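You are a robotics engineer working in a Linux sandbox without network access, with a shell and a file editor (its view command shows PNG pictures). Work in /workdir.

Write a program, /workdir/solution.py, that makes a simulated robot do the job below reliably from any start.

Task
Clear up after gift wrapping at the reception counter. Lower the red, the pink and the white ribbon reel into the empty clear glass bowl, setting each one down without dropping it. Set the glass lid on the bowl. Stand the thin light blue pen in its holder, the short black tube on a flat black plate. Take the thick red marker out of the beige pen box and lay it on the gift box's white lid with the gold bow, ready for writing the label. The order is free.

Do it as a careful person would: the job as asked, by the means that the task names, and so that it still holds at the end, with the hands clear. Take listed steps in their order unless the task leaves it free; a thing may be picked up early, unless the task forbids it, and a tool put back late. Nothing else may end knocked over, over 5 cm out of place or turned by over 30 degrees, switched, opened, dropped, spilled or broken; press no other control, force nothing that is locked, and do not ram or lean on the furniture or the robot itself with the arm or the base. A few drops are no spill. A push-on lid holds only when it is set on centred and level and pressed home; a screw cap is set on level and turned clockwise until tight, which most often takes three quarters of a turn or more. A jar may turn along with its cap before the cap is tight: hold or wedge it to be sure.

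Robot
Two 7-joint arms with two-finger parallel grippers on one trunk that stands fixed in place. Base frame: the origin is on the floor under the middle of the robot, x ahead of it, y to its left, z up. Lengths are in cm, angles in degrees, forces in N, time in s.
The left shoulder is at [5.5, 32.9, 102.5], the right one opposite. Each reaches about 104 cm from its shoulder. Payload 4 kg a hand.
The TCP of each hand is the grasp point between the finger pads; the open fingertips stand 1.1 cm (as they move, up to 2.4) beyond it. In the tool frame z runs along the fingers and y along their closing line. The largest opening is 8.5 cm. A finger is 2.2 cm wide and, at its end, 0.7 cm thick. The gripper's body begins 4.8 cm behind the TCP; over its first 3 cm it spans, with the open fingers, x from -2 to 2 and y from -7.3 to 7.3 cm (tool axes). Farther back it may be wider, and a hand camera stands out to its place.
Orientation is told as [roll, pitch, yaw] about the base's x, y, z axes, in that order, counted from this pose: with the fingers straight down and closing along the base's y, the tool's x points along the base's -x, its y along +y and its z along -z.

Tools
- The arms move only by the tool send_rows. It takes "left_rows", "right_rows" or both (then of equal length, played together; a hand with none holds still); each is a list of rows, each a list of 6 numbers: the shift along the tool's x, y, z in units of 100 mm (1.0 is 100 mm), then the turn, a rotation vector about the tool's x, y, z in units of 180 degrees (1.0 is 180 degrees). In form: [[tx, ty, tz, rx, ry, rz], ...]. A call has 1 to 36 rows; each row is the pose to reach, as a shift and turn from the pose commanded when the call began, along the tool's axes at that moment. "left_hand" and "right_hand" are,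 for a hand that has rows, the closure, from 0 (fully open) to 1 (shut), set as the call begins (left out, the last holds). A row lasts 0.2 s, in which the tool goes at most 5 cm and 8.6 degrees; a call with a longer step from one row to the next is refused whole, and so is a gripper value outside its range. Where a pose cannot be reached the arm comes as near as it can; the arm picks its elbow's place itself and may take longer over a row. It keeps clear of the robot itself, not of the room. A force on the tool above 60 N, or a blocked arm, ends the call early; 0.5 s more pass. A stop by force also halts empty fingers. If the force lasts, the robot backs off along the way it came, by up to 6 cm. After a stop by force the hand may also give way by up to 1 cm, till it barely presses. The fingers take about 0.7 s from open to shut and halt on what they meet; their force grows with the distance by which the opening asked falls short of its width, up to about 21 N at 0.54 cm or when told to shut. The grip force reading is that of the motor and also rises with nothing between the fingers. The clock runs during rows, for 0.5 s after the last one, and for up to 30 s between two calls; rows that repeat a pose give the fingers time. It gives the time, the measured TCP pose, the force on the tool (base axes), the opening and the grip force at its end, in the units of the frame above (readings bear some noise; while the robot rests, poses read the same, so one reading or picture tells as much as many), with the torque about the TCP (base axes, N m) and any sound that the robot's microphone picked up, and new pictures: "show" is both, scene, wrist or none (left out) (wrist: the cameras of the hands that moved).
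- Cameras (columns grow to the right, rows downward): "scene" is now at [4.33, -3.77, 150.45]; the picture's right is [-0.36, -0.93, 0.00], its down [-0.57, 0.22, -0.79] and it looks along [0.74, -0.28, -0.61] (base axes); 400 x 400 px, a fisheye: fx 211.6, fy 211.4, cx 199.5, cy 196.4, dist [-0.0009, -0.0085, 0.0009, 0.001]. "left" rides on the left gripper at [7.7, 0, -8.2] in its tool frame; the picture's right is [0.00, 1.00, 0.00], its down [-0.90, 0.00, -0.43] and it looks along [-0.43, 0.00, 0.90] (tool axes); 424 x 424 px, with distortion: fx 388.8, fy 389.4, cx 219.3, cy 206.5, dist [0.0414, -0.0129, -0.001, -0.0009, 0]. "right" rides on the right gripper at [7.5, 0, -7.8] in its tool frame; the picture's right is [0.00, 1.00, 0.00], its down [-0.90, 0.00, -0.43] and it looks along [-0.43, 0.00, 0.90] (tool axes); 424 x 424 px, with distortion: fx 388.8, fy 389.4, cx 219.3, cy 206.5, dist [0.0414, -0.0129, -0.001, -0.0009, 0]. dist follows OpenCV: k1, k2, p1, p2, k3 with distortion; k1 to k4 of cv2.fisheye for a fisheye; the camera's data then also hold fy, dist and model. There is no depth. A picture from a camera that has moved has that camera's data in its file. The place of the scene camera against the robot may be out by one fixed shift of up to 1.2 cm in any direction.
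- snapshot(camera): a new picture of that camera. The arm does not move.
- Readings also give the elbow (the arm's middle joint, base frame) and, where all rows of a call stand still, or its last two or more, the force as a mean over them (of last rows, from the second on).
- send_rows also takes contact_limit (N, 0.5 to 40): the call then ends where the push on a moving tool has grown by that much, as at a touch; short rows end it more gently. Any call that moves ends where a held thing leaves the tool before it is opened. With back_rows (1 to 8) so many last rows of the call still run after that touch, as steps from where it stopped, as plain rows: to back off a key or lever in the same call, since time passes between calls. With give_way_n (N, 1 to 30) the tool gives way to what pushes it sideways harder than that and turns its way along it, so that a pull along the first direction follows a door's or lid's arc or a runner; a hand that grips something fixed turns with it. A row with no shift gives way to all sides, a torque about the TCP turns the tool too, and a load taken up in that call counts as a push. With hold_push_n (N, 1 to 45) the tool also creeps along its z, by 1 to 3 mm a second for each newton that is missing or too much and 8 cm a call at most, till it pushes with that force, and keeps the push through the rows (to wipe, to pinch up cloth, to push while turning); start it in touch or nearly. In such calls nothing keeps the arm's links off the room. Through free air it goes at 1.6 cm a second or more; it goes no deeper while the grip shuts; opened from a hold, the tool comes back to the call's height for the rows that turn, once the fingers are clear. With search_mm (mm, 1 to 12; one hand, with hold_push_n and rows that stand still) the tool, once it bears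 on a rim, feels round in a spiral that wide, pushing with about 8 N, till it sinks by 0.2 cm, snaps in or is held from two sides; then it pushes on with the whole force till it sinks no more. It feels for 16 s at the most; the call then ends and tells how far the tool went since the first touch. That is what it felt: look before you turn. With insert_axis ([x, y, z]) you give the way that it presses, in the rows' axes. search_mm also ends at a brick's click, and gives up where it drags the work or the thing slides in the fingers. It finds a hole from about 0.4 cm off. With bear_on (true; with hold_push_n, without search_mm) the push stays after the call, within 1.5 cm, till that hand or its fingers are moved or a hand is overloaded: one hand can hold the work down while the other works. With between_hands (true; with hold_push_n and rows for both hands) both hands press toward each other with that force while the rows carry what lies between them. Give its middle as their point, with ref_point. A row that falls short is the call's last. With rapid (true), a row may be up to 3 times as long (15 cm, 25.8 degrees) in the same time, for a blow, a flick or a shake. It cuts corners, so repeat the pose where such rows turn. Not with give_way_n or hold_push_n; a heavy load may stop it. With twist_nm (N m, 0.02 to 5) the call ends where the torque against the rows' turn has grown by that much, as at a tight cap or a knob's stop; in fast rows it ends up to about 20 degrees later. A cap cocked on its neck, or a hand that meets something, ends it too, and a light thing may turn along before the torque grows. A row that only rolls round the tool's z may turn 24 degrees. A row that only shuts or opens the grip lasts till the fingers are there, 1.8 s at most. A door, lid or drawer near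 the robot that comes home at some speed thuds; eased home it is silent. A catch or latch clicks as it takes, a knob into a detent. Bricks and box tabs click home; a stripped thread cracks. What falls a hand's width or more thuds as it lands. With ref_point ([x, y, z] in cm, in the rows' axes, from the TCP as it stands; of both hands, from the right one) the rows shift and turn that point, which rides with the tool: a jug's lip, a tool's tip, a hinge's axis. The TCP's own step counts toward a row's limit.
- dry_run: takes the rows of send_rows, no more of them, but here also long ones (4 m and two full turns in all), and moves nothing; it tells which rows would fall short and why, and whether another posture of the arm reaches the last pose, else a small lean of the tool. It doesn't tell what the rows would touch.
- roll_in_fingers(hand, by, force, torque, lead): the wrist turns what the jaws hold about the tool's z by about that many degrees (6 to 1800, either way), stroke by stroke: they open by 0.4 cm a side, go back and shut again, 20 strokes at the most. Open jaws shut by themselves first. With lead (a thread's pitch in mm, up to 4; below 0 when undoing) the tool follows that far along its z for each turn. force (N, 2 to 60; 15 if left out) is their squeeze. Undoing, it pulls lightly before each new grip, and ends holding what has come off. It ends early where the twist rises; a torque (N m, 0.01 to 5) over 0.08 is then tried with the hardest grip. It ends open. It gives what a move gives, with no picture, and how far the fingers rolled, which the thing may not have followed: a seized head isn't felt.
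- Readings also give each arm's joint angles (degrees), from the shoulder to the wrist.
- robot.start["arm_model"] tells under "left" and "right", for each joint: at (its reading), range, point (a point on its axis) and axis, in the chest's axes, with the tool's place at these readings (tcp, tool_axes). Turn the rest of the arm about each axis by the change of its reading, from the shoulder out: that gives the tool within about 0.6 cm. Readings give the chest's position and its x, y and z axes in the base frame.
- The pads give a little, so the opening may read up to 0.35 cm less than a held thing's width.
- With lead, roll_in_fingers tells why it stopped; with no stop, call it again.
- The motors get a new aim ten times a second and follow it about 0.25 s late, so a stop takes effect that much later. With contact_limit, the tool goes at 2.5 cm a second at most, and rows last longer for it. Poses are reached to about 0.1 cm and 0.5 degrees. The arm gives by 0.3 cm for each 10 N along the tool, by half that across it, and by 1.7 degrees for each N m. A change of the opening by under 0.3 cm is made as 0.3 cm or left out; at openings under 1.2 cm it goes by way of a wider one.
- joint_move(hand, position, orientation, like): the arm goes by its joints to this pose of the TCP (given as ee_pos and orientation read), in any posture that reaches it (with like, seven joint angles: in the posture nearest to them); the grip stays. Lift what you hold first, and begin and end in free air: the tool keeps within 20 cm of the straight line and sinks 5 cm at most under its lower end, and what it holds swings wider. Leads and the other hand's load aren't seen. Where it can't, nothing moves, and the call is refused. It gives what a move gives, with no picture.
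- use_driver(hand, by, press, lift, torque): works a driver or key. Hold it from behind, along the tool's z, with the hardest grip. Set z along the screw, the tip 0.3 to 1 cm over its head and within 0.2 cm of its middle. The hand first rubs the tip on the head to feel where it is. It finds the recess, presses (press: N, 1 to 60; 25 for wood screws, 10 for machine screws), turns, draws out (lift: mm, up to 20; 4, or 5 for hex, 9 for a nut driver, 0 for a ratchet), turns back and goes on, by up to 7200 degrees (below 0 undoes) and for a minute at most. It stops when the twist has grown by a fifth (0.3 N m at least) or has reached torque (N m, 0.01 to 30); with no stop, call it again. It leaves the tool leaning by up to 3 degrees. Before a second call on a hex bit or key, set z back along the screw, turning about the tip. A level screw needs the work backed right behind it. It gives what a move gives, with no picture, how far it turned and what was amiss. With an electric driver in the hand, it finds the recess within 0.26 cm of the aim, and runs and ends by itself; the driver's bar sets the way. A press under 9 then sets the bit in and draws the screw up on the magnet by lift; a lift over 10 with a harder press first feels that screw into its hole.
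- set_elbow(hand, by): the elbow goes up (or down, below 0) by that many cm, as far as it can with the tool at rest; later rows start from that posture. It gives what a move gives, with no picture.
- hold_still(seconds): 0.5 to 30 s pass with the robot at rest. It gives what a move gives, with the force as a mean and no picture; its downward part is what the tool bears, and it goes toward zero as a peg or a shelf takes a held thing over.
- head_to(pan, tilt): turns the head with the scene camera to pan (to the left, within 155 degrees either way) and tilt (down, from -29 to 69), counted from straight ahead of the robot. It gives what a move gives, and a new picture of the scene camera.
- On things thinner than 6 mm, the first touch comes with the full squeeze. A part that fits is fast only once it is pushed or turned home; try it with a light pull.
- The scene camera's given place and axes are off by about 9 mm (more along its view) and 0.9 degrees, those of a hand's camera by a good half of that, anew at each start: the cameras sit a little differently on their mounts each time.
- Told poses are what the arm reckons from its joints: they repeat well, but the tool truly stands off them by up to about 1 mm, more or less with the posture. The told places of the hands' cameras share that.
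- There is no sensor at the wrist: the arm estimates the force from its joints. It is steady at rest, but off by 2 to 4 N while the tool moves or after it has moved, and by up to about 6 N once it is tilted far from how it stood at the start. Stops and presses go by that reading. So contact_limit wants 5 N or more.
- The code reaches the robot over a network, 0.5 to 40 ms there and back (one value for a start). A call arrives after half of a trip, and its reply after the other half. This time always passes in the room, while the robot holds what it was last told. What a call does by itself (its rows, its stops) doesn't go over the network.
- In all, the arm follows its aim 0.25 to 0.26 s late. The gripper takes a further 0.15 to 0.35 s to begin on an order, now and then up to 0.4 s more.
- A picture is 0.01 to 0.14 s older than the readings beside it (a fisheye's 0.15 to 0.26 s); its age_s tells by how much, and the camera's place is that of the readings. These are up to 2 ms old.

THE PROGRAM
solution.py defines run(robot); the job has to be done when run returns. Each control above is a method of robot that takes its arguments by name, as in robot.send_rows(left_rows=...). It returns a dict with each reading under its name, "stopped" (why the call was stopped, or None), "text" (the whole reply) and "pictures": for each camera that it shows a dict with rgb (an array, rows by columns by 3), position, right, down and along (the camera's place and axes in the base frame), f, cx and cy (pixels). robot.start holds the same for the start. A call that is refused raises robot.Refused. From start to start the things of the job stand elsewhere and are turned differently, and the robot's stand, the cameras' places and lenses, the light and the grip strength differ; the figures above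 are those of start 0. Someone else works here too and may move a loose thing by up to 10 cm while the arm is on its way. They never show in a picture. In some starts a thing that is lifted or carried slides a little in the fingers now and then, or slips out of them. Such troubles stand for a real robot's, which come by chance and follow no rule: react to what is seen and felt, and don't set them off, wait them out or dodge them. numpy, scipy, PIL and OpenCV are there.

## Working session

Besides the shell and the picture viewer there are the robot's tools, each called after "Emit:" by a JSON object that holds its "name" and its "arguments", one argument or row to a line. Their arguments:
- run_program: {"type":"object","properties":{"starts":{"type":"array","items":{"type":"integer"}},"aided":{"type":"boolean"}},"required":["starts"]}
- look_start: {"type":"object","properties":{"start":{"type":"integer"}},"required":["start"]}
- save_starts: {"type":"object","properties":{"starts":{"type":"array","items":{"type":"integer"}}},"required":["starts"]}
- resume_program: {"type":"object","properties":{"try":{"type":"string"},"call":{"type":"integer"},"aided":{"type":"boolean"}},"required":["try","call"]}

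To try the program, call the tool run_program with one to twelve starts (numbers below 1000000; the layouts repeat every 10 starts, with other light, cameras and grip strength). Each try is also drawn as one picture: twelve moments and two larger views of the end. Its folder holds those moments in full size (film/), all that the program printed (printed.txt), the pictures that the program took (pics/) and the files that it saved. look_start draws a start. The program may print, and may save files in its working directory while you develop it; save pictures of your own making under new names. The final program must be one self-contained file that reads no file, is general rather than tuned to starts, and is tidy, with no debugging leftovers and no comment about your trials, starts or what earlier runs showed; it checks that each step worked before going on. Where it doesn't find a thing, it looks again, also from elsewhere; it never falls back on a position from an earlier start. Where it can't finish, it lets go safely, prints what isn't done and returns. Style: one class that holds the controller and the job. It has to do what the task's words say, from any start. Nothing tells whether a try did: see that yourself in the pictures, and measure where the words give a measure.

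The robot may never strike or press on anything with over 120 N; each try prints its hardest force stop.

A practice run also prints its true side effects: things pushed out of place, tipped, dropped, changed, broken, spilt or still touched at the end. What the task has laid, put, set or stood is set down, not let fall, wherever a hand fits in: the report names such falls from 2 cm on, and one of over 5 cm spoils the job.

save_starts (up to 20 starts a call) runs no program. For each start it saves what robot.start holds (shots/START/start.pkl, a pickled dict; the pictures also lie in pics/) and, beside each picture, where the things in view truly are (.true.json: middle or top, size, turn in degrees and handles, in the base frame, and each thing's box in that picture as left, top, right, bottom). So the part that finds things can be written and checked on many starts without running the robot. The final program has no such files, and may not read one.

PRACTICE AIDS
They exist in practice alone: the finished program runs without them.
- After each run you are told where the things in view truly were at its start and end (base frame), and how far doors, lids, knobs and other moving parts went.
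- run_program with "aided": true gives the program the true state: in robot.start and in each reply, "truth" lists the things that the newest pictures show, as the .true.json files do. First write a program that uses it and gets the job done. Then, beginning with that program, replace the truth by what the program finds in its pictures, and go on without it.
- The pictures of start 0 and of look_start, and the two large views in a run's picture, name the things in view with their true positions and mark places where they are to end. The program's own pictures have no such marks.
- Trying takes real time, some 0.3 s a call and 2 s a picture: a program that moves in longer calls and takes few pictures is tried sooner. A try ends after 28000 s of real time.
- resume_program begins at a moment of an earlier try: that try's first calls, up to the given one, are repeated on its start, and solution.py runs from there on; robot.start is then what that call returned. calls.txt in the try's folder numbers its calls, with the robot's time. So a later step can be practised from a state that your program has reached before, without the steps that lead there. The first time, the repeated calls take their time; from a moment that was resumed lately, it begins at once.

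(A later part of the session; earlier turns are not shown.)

View /workdir/pics/m.png

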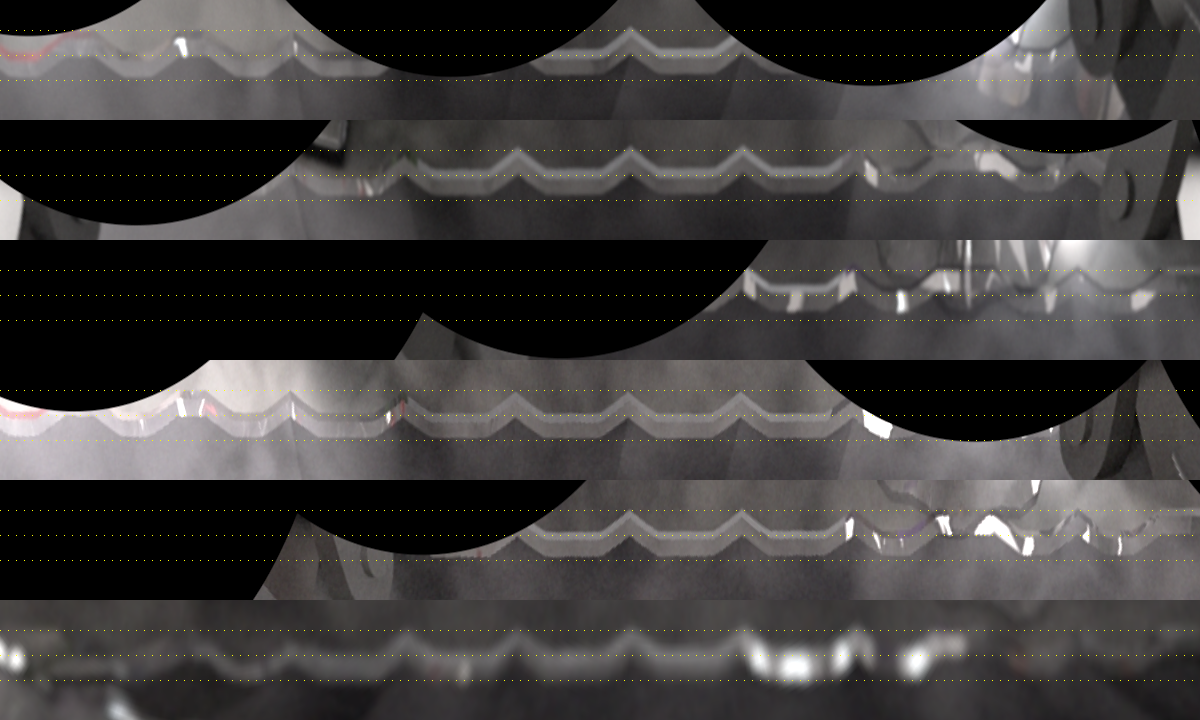

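```bash
cd /workdir; ls; wc -l parts/*.py dev/*.py; cat build.sh; cat parts/a_head.py
```

```text
__pycache__
build.sh
dev
parts
pics
runs
shots
solution.py
start0
tab.py
   424 parts/a_head.py
   204 parts/b_motion.py
   240 parts/c_vision.py
   263 parts/d_find.py
   177 parts/e_plan.py
   237 parts/f_job.py
    49 dev/base.py
    24 dev/cam.py
    16 dev/data.py
    17 dev/ex1.py
    27 dev/ex2.py
    29 dev/ex3.py
     7 dev/full.py
     4 dev/gaps.py
    17 dev/kin.py
    35 dev/m1.py
    15 dev/m2.py
    17 dev/m3.py
     8 dev/m4.py
    27 dev/m5.py
    20 dev/mont.py
    21 dev/off.py
    27 dev/p1.py
    37 dev/probe1.py
    11 dev/t1.py
    22 dev/t2.py
    10 dev/t3.py
    11 dev/t4.py
    50 dev/tail.py
    34 dev/truecal.py
  2080 total
#!/bin/bash
# build.sh: final file; build.sh X: with the debug tail and dev/X.py
cd /workdir
if [ -z "$1" ]; then cat parts/[a-z]*.py > solution.py; else cat parts/[a-y]*.py dev/tail.py dev/$1.py > solution.py; fi
python3 -m py_compile solution.py
"""Clear up after gift wrapping: reels into the glass bowl, lid on, pen into its holder,
marker onto the gift box.

Lengths are in cm and angles in degrees. A pose is a pair (position, rotation matrix) in the
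base frame. The hand cameras are calibrated on the things they see, the things are kept as
simple solids, and every grasp and path is checked against these solids and the arms' reach.
"""
from functools import lru_cache
from itertools import combinations, islice, product
from types import SimpleNamespace as Item

import cv2
import numpy as np
from scipy.optimize import least_squares
from scipy.spatial import ConvexHull
from scipy.spatial.distance import cdist
from scipy.spatial.transform import Rotation

UP = np.array([0.0, 0.0, 1.0])
HANDS = ("right", "left")
REELS = ("red reel", "pink reel", "white reel")
FINGERS_DOWN = np.diag([-1.0, 1.0, -1.0])
CAMERA_AHEAD = np.diag([1.0, -1.0, -1.0])
FULL_OPENING = 8.5
USUAL_COUNTER_HEIGHT = 100.0


def unit(v):
    return v / np.linalg.norm(v, axis=-1, keepdims=True)


def turn(axis, degrees):
    return Rotation.from_rotvec(np.asarray(axis, float) * degrees, degrees=True).as_matrix()


def heading(azimuth):
    return np.array([np.cos(np.radians(azimuth)), np.sin(np.radians(azimuth)), 0.0])


def azimuth_of(v):
    return np.degrees(np.arctan2(v[1], v[0]))


def angle_between(a, b):
    return np.degrees(np.arctan2(np.linalg.norm(np.cross(a, b)), np.dot(a, b)))


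def turn_between(a, b):
    return np.degrees(Rotation.from_matrix(a.T @ b).magnitude())


def wrapped(degrees):
    return (degrees + 180.0) % 360.0 - 180.0


def shortest_turn(a, b):
    """The smallest rotation that takes direction a to direction b."""
    axis = np.cross(a, b)
    return turn(unit(axis), angle_between(a, b)) if np.linalg.norm(axis) > 1e-9 else np.eye(3)


def tool_axes(azimuth, tilt, spin=0.0):
    """Fingers tilted from straight down toward azimuth; at spin 0 the camera is on top."""
    return turn(UP, azimuth) @ turn([0, 1, 0], -tilt) @ CAMERA_AHEAD @ turn(UP, spin)


def lying_axes(azimuth):
    """Axes of a round thing that lies with its own z toward azimuth."""
    return turn(UP, azimuth) @ turn([0, 1, 0], 90)


def compose(a, b):
    return a[0] + a[1] @ b[0], a[1] @ b[1]


def inverse(pose):
    return -pose[1].T @ pose[0], pose[1].T


def shifted(pose, by):
    return pose[0] + by, pose[1]


def backed(tool, by):
    return tool[0] - by * tool[1][:, 2], tool[1]


def circle(radius, z, n=36):
    a = np.linspace(0, 2 * np.pi, n, endpoint=False)
    return np.c_[radius * np.cos(a), radius * np.sin(a), np.full(n, float(z))]


def rectangle(length, width, z, rounding=0.0):
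    ring = circle(1.0, 0, 16) @ turn(UP, 11.25).T
    return np.sign(ring) * [length / 2 - rounding, width / 2 - rounding, 0] + rounding * ring + z * UP


# Sizes. A thing's own z is its axis; the pen's points away from its tip.
REEL_RADIUS, REEL_HEIGHT = 1.8, 2.6
PEN_RADIUS, PEN_LENGTH, PEN_BARREL = 0.5, 17.5, 10.8
MARKER_RADIUS, MARKER_LENGTH = 0.9, 16.5
BOWL_RADIUS, BOWL_INSIDE, BOWL_HEIGHT, BOWL_FLOOR = 8.7, 7.9, 7.5, 0.5
LID_RADIUS, LID_CONE, KNOB_HEIGHT, KNOB_RADIUS = 8.7, 7.0, 8.2, 1.7
BOWL_RIM, LID_RIM, LID_EDGE, LID_APEX = 8.55, 8.65, 0.5, 7.3
LID_SEAT = 7.5
FLUTES, FLUTE_DEPTH, FLUTE_BLUR = 16, 0.17, 0.15
HOLDER_PLATE = (7.0, 5.0, 0.7)
RING_RADIUS, HOLDER_HEIGHT, HOLDER_DEPTH = 1.0, 4.8, 3.6
GIFT_SIZE, BOW_RADIUS, BOW_HEIGHT = (17.8, 12.8, 5.3), 5.4, 2.7
PEN_BOX_SIZE = (15.0, 10.0, 13.5)
FOLDER_SIZE = (24.0, 31.0, 11.0)
TIMER_RADIUS = 4.3

# Where along its axis a rod may be held, what each thing ends on, and from how high it is let down.
GRIP_PLACES = {"pen": (2.5, 5.5), "marker": (0.0, 6.95)}
SUPPORTS = {**dict.fromkeys(REELS, "bowl"), "marker": "gift box", "pen": "holder", "lid": "bowl"}
HOVER = {**dict.fromkeys(REELS, 1.5), "marker": 2.0, "pen": HOLDER_DEPTH + 1.2, "lid": 2.5}

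# For each opaque thing: its colour, the height of its origin above the counter when at rest,
# and points whose convex hull is its outline in a picture.
REEL_POINTS = np.r_[circle(REEL_RADIUS, REEL_HEIGHT / 2), circle(REEL_RADIUS, -REEL_HEIGHT / 2)]
MARKER_POINTS = np.r_[circle(MARKER_RADIUS, MARKER_LENGTH / 2), circle(MARKER_RADIUS, -MARKER_LENGTH / 2)]
LOOKS = {
    "red reel": Item(colour="red", rest=REEL_HEIGHT / 2, points=REEL_POINTS),
    "pink reel": Item(colour="pink", rest=REEL_HEIGHT / 2, points=REEL_POINTS),
    "white reel": Item(colour="white", rest=REEL_HEIGHT / 2, points=REEL_POINTS),
    "pen": Item(colour="cyan", rest=PEN_RADIUS, points=np.r_[
        circle(PEN_RADIUS, PEN_LENGTH / 2), circle(PEN_RADIUS, PEN_LENGTH / 2 - PEN_BARREL)]),
    "marker": Item(colour="red", rest=MARKER_LENGTH / 2 + 0.3, points=MARKER_POINTS),
    "blue marker": Item(colour="blue", rest=MARKER_LENGTH / 2 + 0.75, points=MARKER_POINTS),
    "timer": Item(colour="red", rest=4.1, points=np.vstack([
        circle(TIMER_RADIUS * np.cos(a), TIMER_RADIUS * np.sin(a), 48) for a in np.linspace(-1.2, 1.5, 28)])),
    "holder": Item(colour="bright", rest=HOLDER_HEIGHT, points=circle(RING_RADIUS, -0.1, 20)),
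    "gift box": Item(colour="white", rest=GIFT_SIZE[2], points=np.r_[
        rectangle(*GIFT_SIZE[:2], 0, 0.2), rectangle(*GIFT_SIZE[:2], -1.9, 0.2)]),
    "pen box": Item(colour="bright", rest=PEN_BOX_SIZE[2], points=np.r_[
        rectangle(*PEN_BOX_SIZE[:2], 0, 1.0), rectangle(*PEN_BOX_SIZE[:2], -PEN_BOX_SIZE[2], 1.0)]),
}
# The mix of red, green and blue in which each colour stands out from its ground.
CONTRAST = {"red": (1.0, -0.8, -0.2), "pink": (0.7, -0.7, 0.6), "white": (0.1, 0.3, 0.6),
            "cyan": (-0.6, 0.6, 0.6), "blue": (-0.5, -0.5, 1.0), "bright": (0.3, 0.4, 0.3)}


def colour_masks(rgb):
    r, g, b = np.moveaxis(cv2.GaussianBlur(rgb, (0, 0), 0.8), 2, 0)
    low, high = np.minimum(np.minimum(r, g), b), np.maximum(np.maximum(r, g), b)
    return {"red": (r > 75) & (r > 2.0 * g) & (r > 1.8 * b),
            "pink": (r > 90) & (r - g > 0.11 * r + 6) & (b - g > 0.25 * (r - g) - 4) & (g > 0.42 * r) & (r > 0.9 * b),
            "white": (low > 115) & (high - low < 0.19 * high),
            "cyan": (g > 80) & (g - r > 0.2 * g) & (b - r > 0.2 * b) & (g > 0.72 * b) & (b > 0.85 * g),
            "blue": (b > 45) & (b > 1.6 * g) & (b > 2.0 * r),
            "plain": (high < 110) & (cv2.blur(np.abs(cv2.Laplacian(cv2.GaussianBlur(g, (0, 0), 3), -1)), (9, 9)) < 0.09),
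            "dark": (high < 90) | ((high < 150) & (r - b < 0.14 * r)),
            "shiny": high > 60 + cv2.medianBlur(np.uint8(high), 31) * 0.9,
            "bright": high > 70}


# Edges of the open finger pads in tool axes: both ends, and the way toward the darker side.
PAD_EDGES = (((1.1, 4.42, -2.0), (1.1, 4.42, 0.4), (0, -1, 0)),
             ((-1.0, 4.25, -1.6), (-1.0, 4.25, 0.5), (1, 0, 0)),
             ((-0.6, 4.25, 1.05), (0.7, 4.25, 1.05), (0, 0, -1)),
             ((1.1, 4.52, -2.65), (1.1, 4.82, -2.65), (0, 0, -1)))


def sample(image, pixels):
    """Bilinear values of an image at an array of pixel positions."""
    pixels = np.asarray(pixels, np.float32)
    grid = pixels.reshape(-1, pixels.shape[-2], 2) if pixels.ndim > 2 else pixels[None]
    values = cv2.remap(image, grid, None, cv2.INTER_LINEAR)
    return values.reshape(pixels.shape[:-1] + image.shape[2:])


def lens(camera_points, optics):
    """Pixels of points given in a camera's axes; optics is fx, fy, cx, cy, k1, k2, p1, p2."""
    fx, fy, cx, cy, k1, k2, p1, p2 = np.moveaxis(optics, -1, 0)
    depth = np.maximum(camera_points[..., 2], 0.5)
    x, y = np.clip(camera_points[..., 0] / depth, -1.2, 1.2), np.clip(camera_points[..., 1] / depth, -1.2, 1.2)
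    r2 = x * x + y * y
    k = 1 + k1 * r2 + k2 * r2 * r2
    return np.stack([fx * (x * k + 2 * p1 * x * y + p2 * (r2 + 2 * x * x)) + cx,
                     fy * (y * k + p1 * (r2 + 2 * y * y) + 2 * p2 * x * y) + cy], -1)


def box_distance(points, half):
    """Signed distance to a box (or rectangle) with these half sides about the origin."""
    excess = np.abs(points) - half
    return np.linalg.norm(np.maximum(excess, 0), axis=-1) + np.minimum(excess.max(axis=-1), 0)


def within(places, near):
    """Whether places lie in the level area near, given as (middle, half sides)."""
    return np.all(np.abs(places[..., :2] - np.asarray(near[0])[:2]) <= near[1], axis=-1)


def square_grid(half, cell):
    """Offsets (x, y) of the cells of a map; x grows with the row and y with the column."""
    axes = [cell * np.arange(-n, n + 1) for n in np.ceil(np.broadcast_to(half, 2) / cell)]
    return np.stack(np.meshgrid(*axes, indexing="ij"), axis=-1)


def edge_field(image):
    """Size of an image's slope, and its direction as a doubled angle, which has no sign."""
    slope = np.gradient(image, axis=0) + 1j * np.gradient(image, axis=1)
    size = np.abs(slope)
    return size, (slope / np.maximum(size, 1e-9)) ** 2


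def outline_template(distance, blur):
    """Weights that pick the edges along the zero line of a signed distance out of an edge map."""
    weight = np.exp(-0.5 * (distance / blur) ** 2)
    return weight / weight.sum() * edge_field(distance)[1]


def correlate(field, template):
    score = cv2.filter2D(np.float32(field.real), -1, np.float32(template.real), borderType=cv2.BORDER_CONSTANT)
    return score + correlate(field.imag, template.imag) if np.iscomplexobj(template) else score


def peak(score, places):
    """Place and value of a map's highest point, between the cells."""
    i, j = np.add(np.unravel_index(np.argmax(score[1:-1, 1:-1]), np.subtract(score.shape, 2)), 1)
    before, after = score[[i - 1, i], [j, j - 1]], score[[i + 1, i], [j, j + 1]]
    part = np.clip(0.5 * (before - after) / np.minimum(before + after - 2 * score[i, j], -1e-9), -1, 1)
    return places[i, j] + part * (places[1, 1] - places[0, 0]), score[i, j]


def fingertip(opening):
    """How far the fingertips stand beyond the TCP; they advance as they close."""
    return np.sqrt(5.65 ** 2 - (opening / 2 - 0.5) ** 2) - 3.15




# The robot: arm lengths, and boxes round the hand's body in tool axes.
SHOULDERS = {"right": np.array([6.0, -33.0, 102.5]), "left": np.array([6.0, 33.0, 102.5])}
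UPPER_ARM, FOREARM, WRIST_TO_TCP, LINK_RADIUS = 42.1, 31.4, 31.0, 5.3
HAND_BOXES = (((-2, -3.8, -7.8), (2, 3.8, -4.8)), ((-3, -4, -12), (3, 4, -7.8)), ((-5.5, -2, -12), (-3, 2, -8.3)),
              ((6.3, -2.1, -11.8), (10.3, 2.1, -8)), ((4, -4.6, -16.3), (8.5, 4.6, -13.7)))
CAMERA_PLACE, CAMERA_LOOK = np.array([7.6, 0, -8.0]), np.array([-0.43, 0, 0.903])
HOME = {"right": (np.array([42.0, -42.0, 132.0]), tool_axes(-10, 35)),
        "left": (np.array([42.0, 42.0, 132.0]), tool_axes(10, 35))}
HOME_JOINTS = [0, 0, 0, 100, 0, 60, 0]
TRAVEL_GAP, GUARD, GOES = 1.5, 10.0, 10
STANDOFF, OPEN_TO_TAKE, OPEN_TO_LEAVE = 8.0, 2.2, 1.0

# Views of the whole counter: place looked at, distance, and the tool's azimuth, tilt and spin.
SURVEY = {
    "right": (((70, -40, 107), 47, 0, 46, 0), ((70, -32, 107), 46, 42, 54, 0), ((65, -14, 102), 45, 15, 42, 0),
              ((63, -20, 102), 41, 5, 24, 75), ((70, -33, 107), 46, -30, 55, 0), ((62, -20, 102), 41, 20, 24, -75)),
    "left": (((76, 35, 106), 52, 10, 48, 0), ((73, 23, 103), 46, 0, 44, 0), ((66, 2, 102), 43, -55, 52, 0),
             ((67, 2, 102), 45, -20, 42, 0), ((61, -2, 102), 41, -20, 27, -75), ((68, 7, 102), 42, 20, 50, 0),
             ((61, -2, 102), 41, -35, 28, 75)),
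}
SURVEY_SHIFTS = ((0, 0, 0), (4, -9, 3), (2, 9, 3))
WHOLE_COUNTER = ((68, -5), (30, 62))


def slab(size, low, high):
    return (-size[0] / 2, -size[1] / 2, low), (size[0] / 2, size[1] / 2, high)


def drum(radius, low, high):
    return (-radius, low), (radius, high)


# Each thing as boxes in its own axes: in x, y and z, or in radius and z for round parts.
# Tall things stand at the pen box's back wall; the folder lies on a stack of books.
SOLIDS = {
    **dict.fromkeys(REELS, [drum(REEL_RADIUS, -REEL_HEIGHT / 2, REEL_HEIGHT / 2)]),
    **dict.fromkeys(("marker", "blue marker"), [drum(MARKER_RADIUS, -MARKER_LENGTH / 2, MARKER_LENGTH / 2)]),
    "pen": [drum(PEN_RADIUS, -PEN_LENGTH / 2, PEN_LENGTH / 2)],
    "timer": [drum(TIMER_RADIUS, -4.1, 2.2), drum(3.7, 2.2, 3.5), drum(2.5, 3.5, TIMER_RADIUS)],
    "holder": [drum(RING_RADIUS, -HOLDER_HEIGHT, 0), slab(HOLDER_PLATE, -HOLDER_HEIGHT, HOLDER_PLATE[2] - HOLDER_HEIGHT)],
    "gift box": [slab(GIFT_SIZE, -GIFT_SIZE[2], 0), drum(BOW_RADIUS, 0, BOW_HEIGHT)],
    "pen box": [((-7.5, -5, -13.5), (7.5, -4.3, 0)), ((-7.5, -5, -13.5), (-6.8, 5, 0)),
                ((6.8, -5, -13.5), (7.5, 5, 0)), ((-7.5, 3.2, -13.5), (7.5, 5.5, 14))],
    "bowl": [((BOWL_INSIDE, 0), (BOWL_RADIUS, BOWL_HEIGHT))],
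    "lid": [drum(LID_RADIUS * (1 - k / 6), LID_CONE * k / 6, LID_CONE * (k + 1) / 6) for k in range(6)]
    + [drum(KNOB_RADIUS, LID_CONE, 10)],
    "folder": [slab(FOLDER_SIZE, -1.6, 0), slab((29, 29), -FOLDER_SIZE[2], -1.6)],
}


def solid_distance(name, points):
    """Signed distances to a thing, of points given in its own axes."""
    radial = np.stack([np.hypot(points[:, 0], points[:, 1]), points[:, 2]], axis=1)
    return np.min([box_distance((radial if len(low) == 2 else points) - np.add(low, high) / 2, np.subtract(high, low) / 2)
                   for low, high in SOLIDS[name]], axis=0)


@lru_cache(maxsize=None)
def solid_points(name):
    """Points on the sides of a round thing."""
    return np.vstack([circle(high[0], z, int(4 + 4 * high[0])) for low, high in SOLIDS[name]
                      for z in np.linspace(low[1], high[1], int(2 + (high[1] - low[1]) / 1.2))])


def box_points(low, high, step):
    lines = [np.linspace(a, b, int(np.ceil((b - a) / step)) + 1) for a, b in zip(low, high)]
    grid = np.stack(np.meshgrid(*lines), axis=-1).reshape(-1, 3)
    return grid[np.any(np.isclose(grid, low) | np.isclose(grid, high), axis=1)]


@lru_cache(maxsize=None)
def hand_points(opening):
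    """Points on hand and wrist in tool axes, and the room that each of them needs."""
    tip, half = fingertip(opening), opening / 2
    knuckle = -6.4 - 1.7 * (fingertip(0) - tip)
    links = [(half + 1.6, tip - 4.0), (half + 3.1, tip - 5.2), (6.9, knuckle), (6.0, knuckle - 1.2), (4.0, -9.5)]
    finger = [(box_points((-1.1, half, tip - 1.6), (1.1, half + 0.8, tip), 0.85), 0.15),
              (box_points((-1.1, half, tip - 3.8), (1.1, half + 1.4, tip - 2.6), 1.45), 0.2),
              (box_points((-1.9, half, tip - 6.2), (1.9, half + 1.4, tip - 4.6), 1.9), 0.3),
              (np.vstack([np.linspace((x, *a), (x, *b), 3, endpoint=False)
                          for x in (-1.4, 1.4) for a, b in zip(links, links[1:])]), 0.35)]
    parts = finger + [(points * [1, -1, 1], room) for points, room in finger]
    parts += [(box_points(low, high, 2.0), 0.6) for low, high in HAND_BOXES]
    parts.append((np.outer(np.linspace(-15, -WRIST_TO_TCP, 6), UP), LINK_RADIUS))
    return np.vstack([p for p, _ in parts]), np.concatenate([np.full(len(p), room) for p, room in parts])


def gate_of(tool):
    """The pose from which a load is brought in, along the fingers, to be set down at this one."""
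    return shifted(backed(tool, STANDOFF), UP)


def stacked(poses):
    return np.array([p[0] for p in poses]), np.array([p[1] for p in poses])


def view_pose(target, distance, azimuth, tilt, spin):
    """The tool pose at which its camera looks at target."""
    axes = tool_axes(azimuth, tilt, spin)
    return np.asarray(target) - axes @ (distance * CAMERA_LOOK + CAMERA_PLACE), axes


def posture(hand, places, axes):
    """The arm with its elbow up, for many tool poses: its elbow and wrist, its last joint's
    angle, and how well it reaches (below 0 it does not; 1 is easily)."""
    def signed(a, b, about):
        return np.degrees(np.arctan2(np.sum(np.cross(a, b) * about, axis=1), np.sum(a * b, axis=1)))

    wrist = places - WRIST_TO_TCP * axes[:, :, 2]
    span = np.linalg.norm(wrist - SHOULDERS[hand], axis=1, keepdims=True)
    out = (wrist - SHOULDERS[hand]) / span
    along = (span ** 2 + UPPER_ARM ** 2 - FOREARM ** 2) / (2 * span)
    upper = along * out + np.sqrt(np.maximum(UPPER_ARM ** 2 - along ** 2, 1.0)) * unit(UP - out[:, 2:] * out)
    forearm = unit(span * out - upper)
    hinge = unit(np.cross(forearm, axes[:, :, 2]) + 1e-9)
    roll, bend = signed(unit(np.cross(upper, forearm)), hinge, forearm), signed(forearm, axes[:, :, 2], hinge)
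    spin = signed(hinge, -axes[:, :, 1], axes[:, :, 2])
    reach = np.min([(72.2 - span[:, 0]) / 3, (span[:, 0] - 32) / 5, (140 - np.abs(roll)) / 20, (bend - 16) / 15,
                    (112 - bend) / 10, (166 - np.abs(spin)) / 15], axis=0)
    return Item(elbow=SHOULDERS[hand] + upper, wrist=wrist, spin=spin, reach=np.minimum(reach, 1))


def between(hand, start, goal, parts):
    """Poses on the straight way from start to goal, at these parts of it. The tool spins the way
    round that keeps the arm's last joint within its range."""
    swing = shortest_turn(start[1][:, 2], goal[1][:, 2])

    def swung(t):
        turns = Rotation.from_rotvec(np.outer(t, Rotation.from_matrix(swing).as_rotvec())).as_matrix()
        return start[0] + np.outer(t, goal[0] - start[0]), turns @ start[1]

    twist = azimuth_of((swing @ start[1]).T @ goal[1][:, 0])
    last_spin = np.unwrap(posture(hand, *swung(np.linspace(0, 1, 12))).spin, period=360)[-1] + twist
    twist += wrapped(last_spin) - last_spin
    places, axes = swung(parts)
    return places, axes @ turn(np.outer(parts, UP), twist)


def extent(hand, start, goal):
    """Length and whole turn of the straight way from start to goal."""
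    axes = between(hand, start, goal, np.linspace(0, 1, 7))[1]
    turns = Rotation.from_matrix(axes[:-1].transpose(0, 2, 1) @ axes[1:]).magnitude()
    return np.linalg.norm(goal[0] - start[0]), np.degrees(turns.sum())


def radius_of(name):
    return SOLIDS[name][0][1][0]


def is_lying(pose):
    return abs(pose[1][2, 2]) < 0.2


def variants(name, pose):
    """The poses of a round thing that are the same as this one. Lying, its own x points down."""
    if not is_lying(pose):
        return [(pose[0], pose[1] @ turn(UP, yaw)) for yaw in range(0, 360, 15)]
    axis = pose[1][:, 2]
    down = unit(axis[2] * axis - UP)
    return [(pose[0], np.c_[down, np.cross(end * axis, down), end * axis]) for end in (1, -1)[:1 + (name != "pen")]]


def grasps(name, lying):
    """The ways to hold a thing: tool poses in its own axes, and the width between the fingers."""
    def grasp(axes, along, depth, width=2 * radius_of(name)):
        return Item(pose=(along * UP + (depth - fingertip(width)) * axes[:, 2], axes), width=width)

    found = []
    for tilt, spin in product(range(0, 140, 5), (0, 180)):
        axes, sine, cosine = tool_axes(0, tilt, spin), np.sin(np.radians(tilt)), np.cos(np.radians(tilt))
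        if lying and tilt >= 40 and tilt % 10 == 0:
            depth = min(1.0, (0.8 * radius_of(name) - 1.1 * abs(cosine)) / sine)
            found += [grasp(axes, along, depth) for along in GRIP_PLACES.get(name, (0.0,))]
        elif lying:
            continue
        elif name in REELS and tilt <= 60:
            found.append(grasp(axes, tilt / 70, (tilt / 70 + REEL_HEIGHT / 2 - 0.35 - 1.1 * sine) / cosine))
        elif name == "lid" and tilt <= 60:
            found.append(grasp(axes, KNOB_HEIGHT, 1.3, 2 * KNOB_RADIUS))
        elif name in GRIP_PLACES and 30 <= tilt <= 90:
            found += [grasp(axes, along, 1.0) for along in GRIP_PLACES[name]]
    if lying and name in REELS:
        found += [grasp(np.c_[np.cross(side * UP, heading(roll)), side * UP, heading(roll)], 0.0, 0.7, REEL_HEIGHT)
                  for roll, side in product(range(-50, 51, 10), (1, -1))]
    return found


def other(hand):
    return HANDS[1 - HANDS.index(hand)]
```

```bash
cd /workdir; cat parts/b_motion.py
```

```text
class GiftWrapTidier:
    """Controls the robot and does the job. A step that does not work raises RuntimeError."""

    def __init__(self, robot):
        self.robot = robot
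        self.reply = robot.start
        self.mount = {hand: np.zeros(6) for hand in HANDS}
        self.calibrated = False
        self.counter = USUAL_COUNTER_HEIGHT
        self.counter_edges = None
        self.things = {}
        self.held = None
        self.quality = {}

    # ---------------------------------------------------------------- moving

    def pose(self, hand):
        axes = Rotation.from_euler("xyz", self.reply[f"{hand}_orientation"], degrees=True).as_matrix()
        return np.array(self.reply[f"{hand}_ee_pos"], float), axes @ FINGERS_DOWN

    def opening(self, hand):
        return float(np.clip(self.reply[f"{hand}_opening"], 0, FULL_OPENING))

    def load(self, hand):
        return self.held if self.held and self.held.hand == hand else None

    def note(self, reply):
        """Take in a reply; notice where the held thing now is, or that it has gone."""
        self.reply = {**self.reply, "stopped": None, **reply}
        held = self.held
        if held:
            self.things[held.name] = compose(self.pose(held.hand), inverse(held.pose))
            if self.opening(held.hand) < held.width * 0.4 or "left the" in (self.reply["stopped"] or ""):
                self.held = None
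                del self.things[held.name]
                raise RuntimeError(f"the {held.name} slipped out of the fingers")

    def follow(self, hand, places, axes, **options):
        """Move through the poses. Tells whether something stopped the hand."""
        done = 0
        while done < len(places):
            place, frame = self.pose(hand)
            turns = Rotation.from_matrix(frame.T @ axes[done:done + 36]).as_rotvec() / np.pi
            rows = np.c_[(places[done:done + 36] - place) @ frame / 10, turns]
            rows = rows[np.cumsum(np.linalg.norm(turns, axis=1) > 0.9) == 0]
            self.note(self.robot.send_rows(**{f"{hand}_rows": rows.tolist()}, **options))
            done += len(rows)
            if self.reply["stopped"]:
                return True
            place, frame = self.pose(hand)
            if np.linalg.norm(place - places[done - 1]) > 1.0 or turn_between(frame, axes[done - 1]) > 4.0:
                raise RuntimeError(f"the {hand} arm fell short of its way")
        return False

    def glide(self, hand, goal, guard=None):
        """Go straight to a pose; with a guard (N), slowly and only as long as nothing is touched."""
        start = self.pose(hand)
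        length, angle = extent(hand, start, goal)
        pace = 0.55 if self.load(hand) else 1.0
        count = int(max(length / (0.5 if guard else 2.8 * pace), angle / (5.0 * pace))) + 2
        parts = np.arange(1, count + 1) / count
        parts = parts if guard else parts * parts * (3 - 2 * parts)
        if self.follow(hand, *between(hand, start, goal, parts), **({"contact_limit": guard} if guard else {})):
            raise RuntimeError(f"the {hand} hand met something on its way")

    def touch_down(self, hand, goal, beyond):
        """Lower the hand until it bears on something.
        Gives the height of the touch above goal, or None if nothing was felt."""
        above = self.pose(hand)[0][2] - goal[0][2]
        heights = np.r_[np.arange(above - 0.4, 0.9, -0.4), np.arange(min(above - 0.1, 0.8), -beyond, -0.1)]
        if not self.follow(hand, goal[0] + np.outer(heights, UP), np.tile(goal[1], (len(heights), 1, 1)), contact_limit=6):
            return None
        return self.pose(hand)[0][2] - goal[0][2]

    def set_fingers(self, hand, opening):
        """Drive the fingers to an opening; 0 grips."""
        closure = float(np.clip(1 - opening / FULL_OPENING, 0, 1))
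        self.note(self.robot.send_rows(**{f"{hand}_rows": [[0.0] * 6] * 3, f"{hand}_hand": closure}))

    def travel(self, hand, goal):
        for waypoint in self.route(hand, self.pose(hand), goal):
            self.glide(hand, waypoint)

    def unwind(self, hand):
        """Bring an arm that is in free air into its home posture, with the camera on top."""
        orientation = Rotation.from_matrix(HOME[hand][1] @ FINGERS_DOWN).as_euler("xyz", degrees=True)
        self.note(self.robot.joint_move(hand=hand, position=HOME[hand][0].tolist(),
                                        orientation=orientation.tolist(), like=HOME_JOINTS))

    def park(self, hand):
        if np.linalg.norm(self.pose(hand)[0] - HOME[hand][0]) > 1.0:
            self.travel(hand, HOME[hand])

    # ---------------------------------------------------------------- room and reach

    def distances(self, points, ignore=()):
        """Distance of each point to the nearest thing, as far as it is under 8 cm."""
        flat = points.reshape(-1, 3)
        nearest = np.full(len(flat), 8.0)
        for name, (place, axes) in self.things.items():
            bound = 8 + max(np.linalg.norm(np.abs(box).max(axis=0)) for box in SOLIDS[name])
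            close = np.flatnonzero(np.abs(flat[:, 1] - place[1]) < bound) if name not in ignore else []
            close = close[np.sum((flat[close] - place) ** 2, axis=1) < bound ** 2] if len(close) else close
            if len(close):
                nearest[close] = np.minimum(nearest[close], solid_distance(name, (flat[close] - place) @ axes))
        return nearest.reshape(points.shape[:-1])

    def arm_balls(self, hand):
        """Middles and radii of balls that cover an arm where it now is."""
        place, axes = self.pose(hand)
        own = np.array([[0, -3.5, -1], [0, 3.5, -1], [0, -4, -6], [0, 4, -6], [7.5, 0, -10], [5.5, -2, -15], [5.5, 2, -15],
                        [-2, 0, -11], [0, 0, -16], [0, 0, -21], [0, 0, -26]])
        elbow = np.array(self.reply[f"{hand}_elbow"])
        links = np.r_[np.linspace(place - WRIST_TO_TCP * axes[:, 2], elbow, 7), np.linspace(elbow, SHOULDERS[hand], 8)]
        return np.r_[place + own @ axes.T, links], np.r_[[4.2] * 7, [5.0] * 4, [6.0] * 15]

    def gaps(self, hand, places, axes, opening, load=None, ignore=(), low=False):
        """For many tool poses, the room to spare at each point of the arm and its load.
        With low, the finger pads may come down to the counter."""
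        own, room = hand_points(round(opening, 1))
        if load:
            place, frame = inverse(load.pose)
            carried = place + solid_points(load.name) @ frame.T
            own, room, ignore = np.r_[own, carried], np.r_[room, np.full(len(carried), 0.2)], (*ignore, load.name)
        arm = posture(hand, places, axes)
        forearm = np.linspace(arm.wrist, arm.elbow, 7, axis=1)[:, 1:]
        points = np.concatenate([places[:, None] + own @ axes.transpose(0, 2, 1), forearm], axis=1)
        room = np.r_[room, np.full(6, LINK_RADIUS)]
        spare = np.minimum(self.distances(points, ignore), points[..., 2] - self.counter + 1.2 * low * (room < 0.25))
        middles, radii = self.arm_balls(other(hand))
        near = cdist(np.r_[places, arm.wrist], middles).min(axis=1).reshape(2, -1).min(axis=0) < 40
        if near.any():
            apart = (cdist(points[near].reshape(-1, 3), middles) - radii).min(axis=1) - 3.0
            spare[near] = np.minimum(spare[near], apart.reshape(near.sum(), -1))
        return spare - room

    def ease(self, hand, places, axes, opening, enough=1.0, **options):
        """How well the arm reaches and fits at many tool poses: below 0 it does not, about 1 is well."""
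        reach = posture(hand, places, axes).reach
        fit = np.full(len(places), -1.0)
        for part in np.array_split(np.flatnonzero(reach >= 0), 1 + len(places) // 1000):
            if len(part):
                fit[part] = self.gaps(hand, places[part], axes[part], opening, **options).min(axis=1) / enough
        return np.minimum(reach, fit) * (1 + 0.1 * (reach + np.minimum(fit, 2))).clip(min=1)

    @staticmethod
    def ways_out(pose, least=0.0):
        """Poses above and behind a pose, the nearest first."""
        flat = unit(pose[1][:, 2] * [1, 1, 0] + 0.02 * unit(pose[0] * [1, 1, 0]))
        moves = sorted(product((2.5, 5, 8, 10, 13, 17, 22), (0, 2, 4.5, 8, 14), (0, 10, 22)),
                       key=lambda move: np.hypot(*move[:2]) + 0.15 * move[2])
        return [(pose[0] + rise * UP - back * flat, turn(np.cross(flat, UP), lean) @ pose[1])
                for rise, back, lean in moves if rise >= least]

    def passage(self, hand, start, goal, opening, load, ignore=()):
        """A test for the legs of a way from start to goal. The room it asks for narrows toward the ends."""
        first = stacked([start])
        owed = np.minimum(self.gaps(hand, *first, opening, load, ignore)[0], 0) - 0.05
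        least_reach = min(0.0, posture(hand, *first).reach[0] - 0.15)

        def passable(a, b):
            length, angle = extent(hand, a, b)
            places, axes = between(hand, a, b, np.linspace(0, 1, int(max(length / 0.9, angle / 3.5)) + 2))
            if posture(hand, places, axes).reach.min() < least_reach:
                return False
            needed = np.clip(0.1 * (cdist(places, [start[0], goal[0]]).min(axis=1, keepdims=True) - 4), 0, TRAVEL_GAP)
            leaving = np.linalg.norm(places - start[0], axis=1, keepdims=True) < 12
            return all(np.all(self.gaps(hand, places[k::4], axes[k::4], opening, load, ignore) >= (needed + owed * leaving)[k::4])
                       for k in (2, 0, 1, 3) if k < len(places))
        return passable

    def route(self, hand, start, goal, opening=None, load=None):
        """Waypoints of a short, free way from start to goal."""
        opening, load = self.opening(hand) if opening is None else opening, load or self.load(hand)
        passable = self.passage(hand, start, goal, opening, load)
        if passable(start, goal):
            return [goal]
        exits, entries = ([end] + self.roomy(hand, self.ways_out(end), opening, load) for end in (start, goal))
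        leaves = lru_cache(None)(lambda i: i == 0 or passable(start, exits[i]))
        arrives = lru_cache(None)(lambda k: k == 0 or passable(entries[k], goal))

        def cost(pair):
            way = np.array([start[0], exits[pair[0]][0], entries[pair[1]][0], goal[0]])
            return np.linalg.norm(np.diff(way, axis=0), axis=1).sum() + 0.3 * way[1:3, 2].sum()

        pairs = sorted(product(range(len(exits)), range(len(entries))), key=cost)
        pairs = pairs[:40] + pairs[40:400:4] + pairs[400::23]
        for i, k in islice((pair for pair in pairs if leaves(pair[0]) and arrives(pair[1])), 150):
            if passable(exits[i], entries[k]):
                return [exits[i]] * (i > 0) + [entries[k]] * (k > 0) + [goal]
        middle = (start[0] + goal[0]) / 2
        for height, distance in ((124, 52), (132, 44)):
            bearing = azimuth_of(middle - SHOULDERS[hand])
            via = SHOULDERS[hand] * [1, 1, 0] + distance * heading(bearing) + height * UP, tool_axes(bearing, 35)
            i = next((i for i in range(len(exits)) if leaves(i) and passable(exits[i], via)), None)
            k = next((k for k in range(len(entries)) if arrives(k) and passable(via, entries[k])), None)
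            if i is not None and k is not None:
                return [exits[i]] * (i > 0) + [via] + [entries[k]] * (k > 0) + [goal]
        raise RuntimeError(f"there is no free way for the {hand} hand")

    def roomy(self, hand, poses, opening, load):
        """Those of the poses that the arm reaches with room to spare."""
        return [pose for pose, ease in zip(poses, self.ease(hand, *stacked(poses), opening, load=load)) if ease > 0.1]
```

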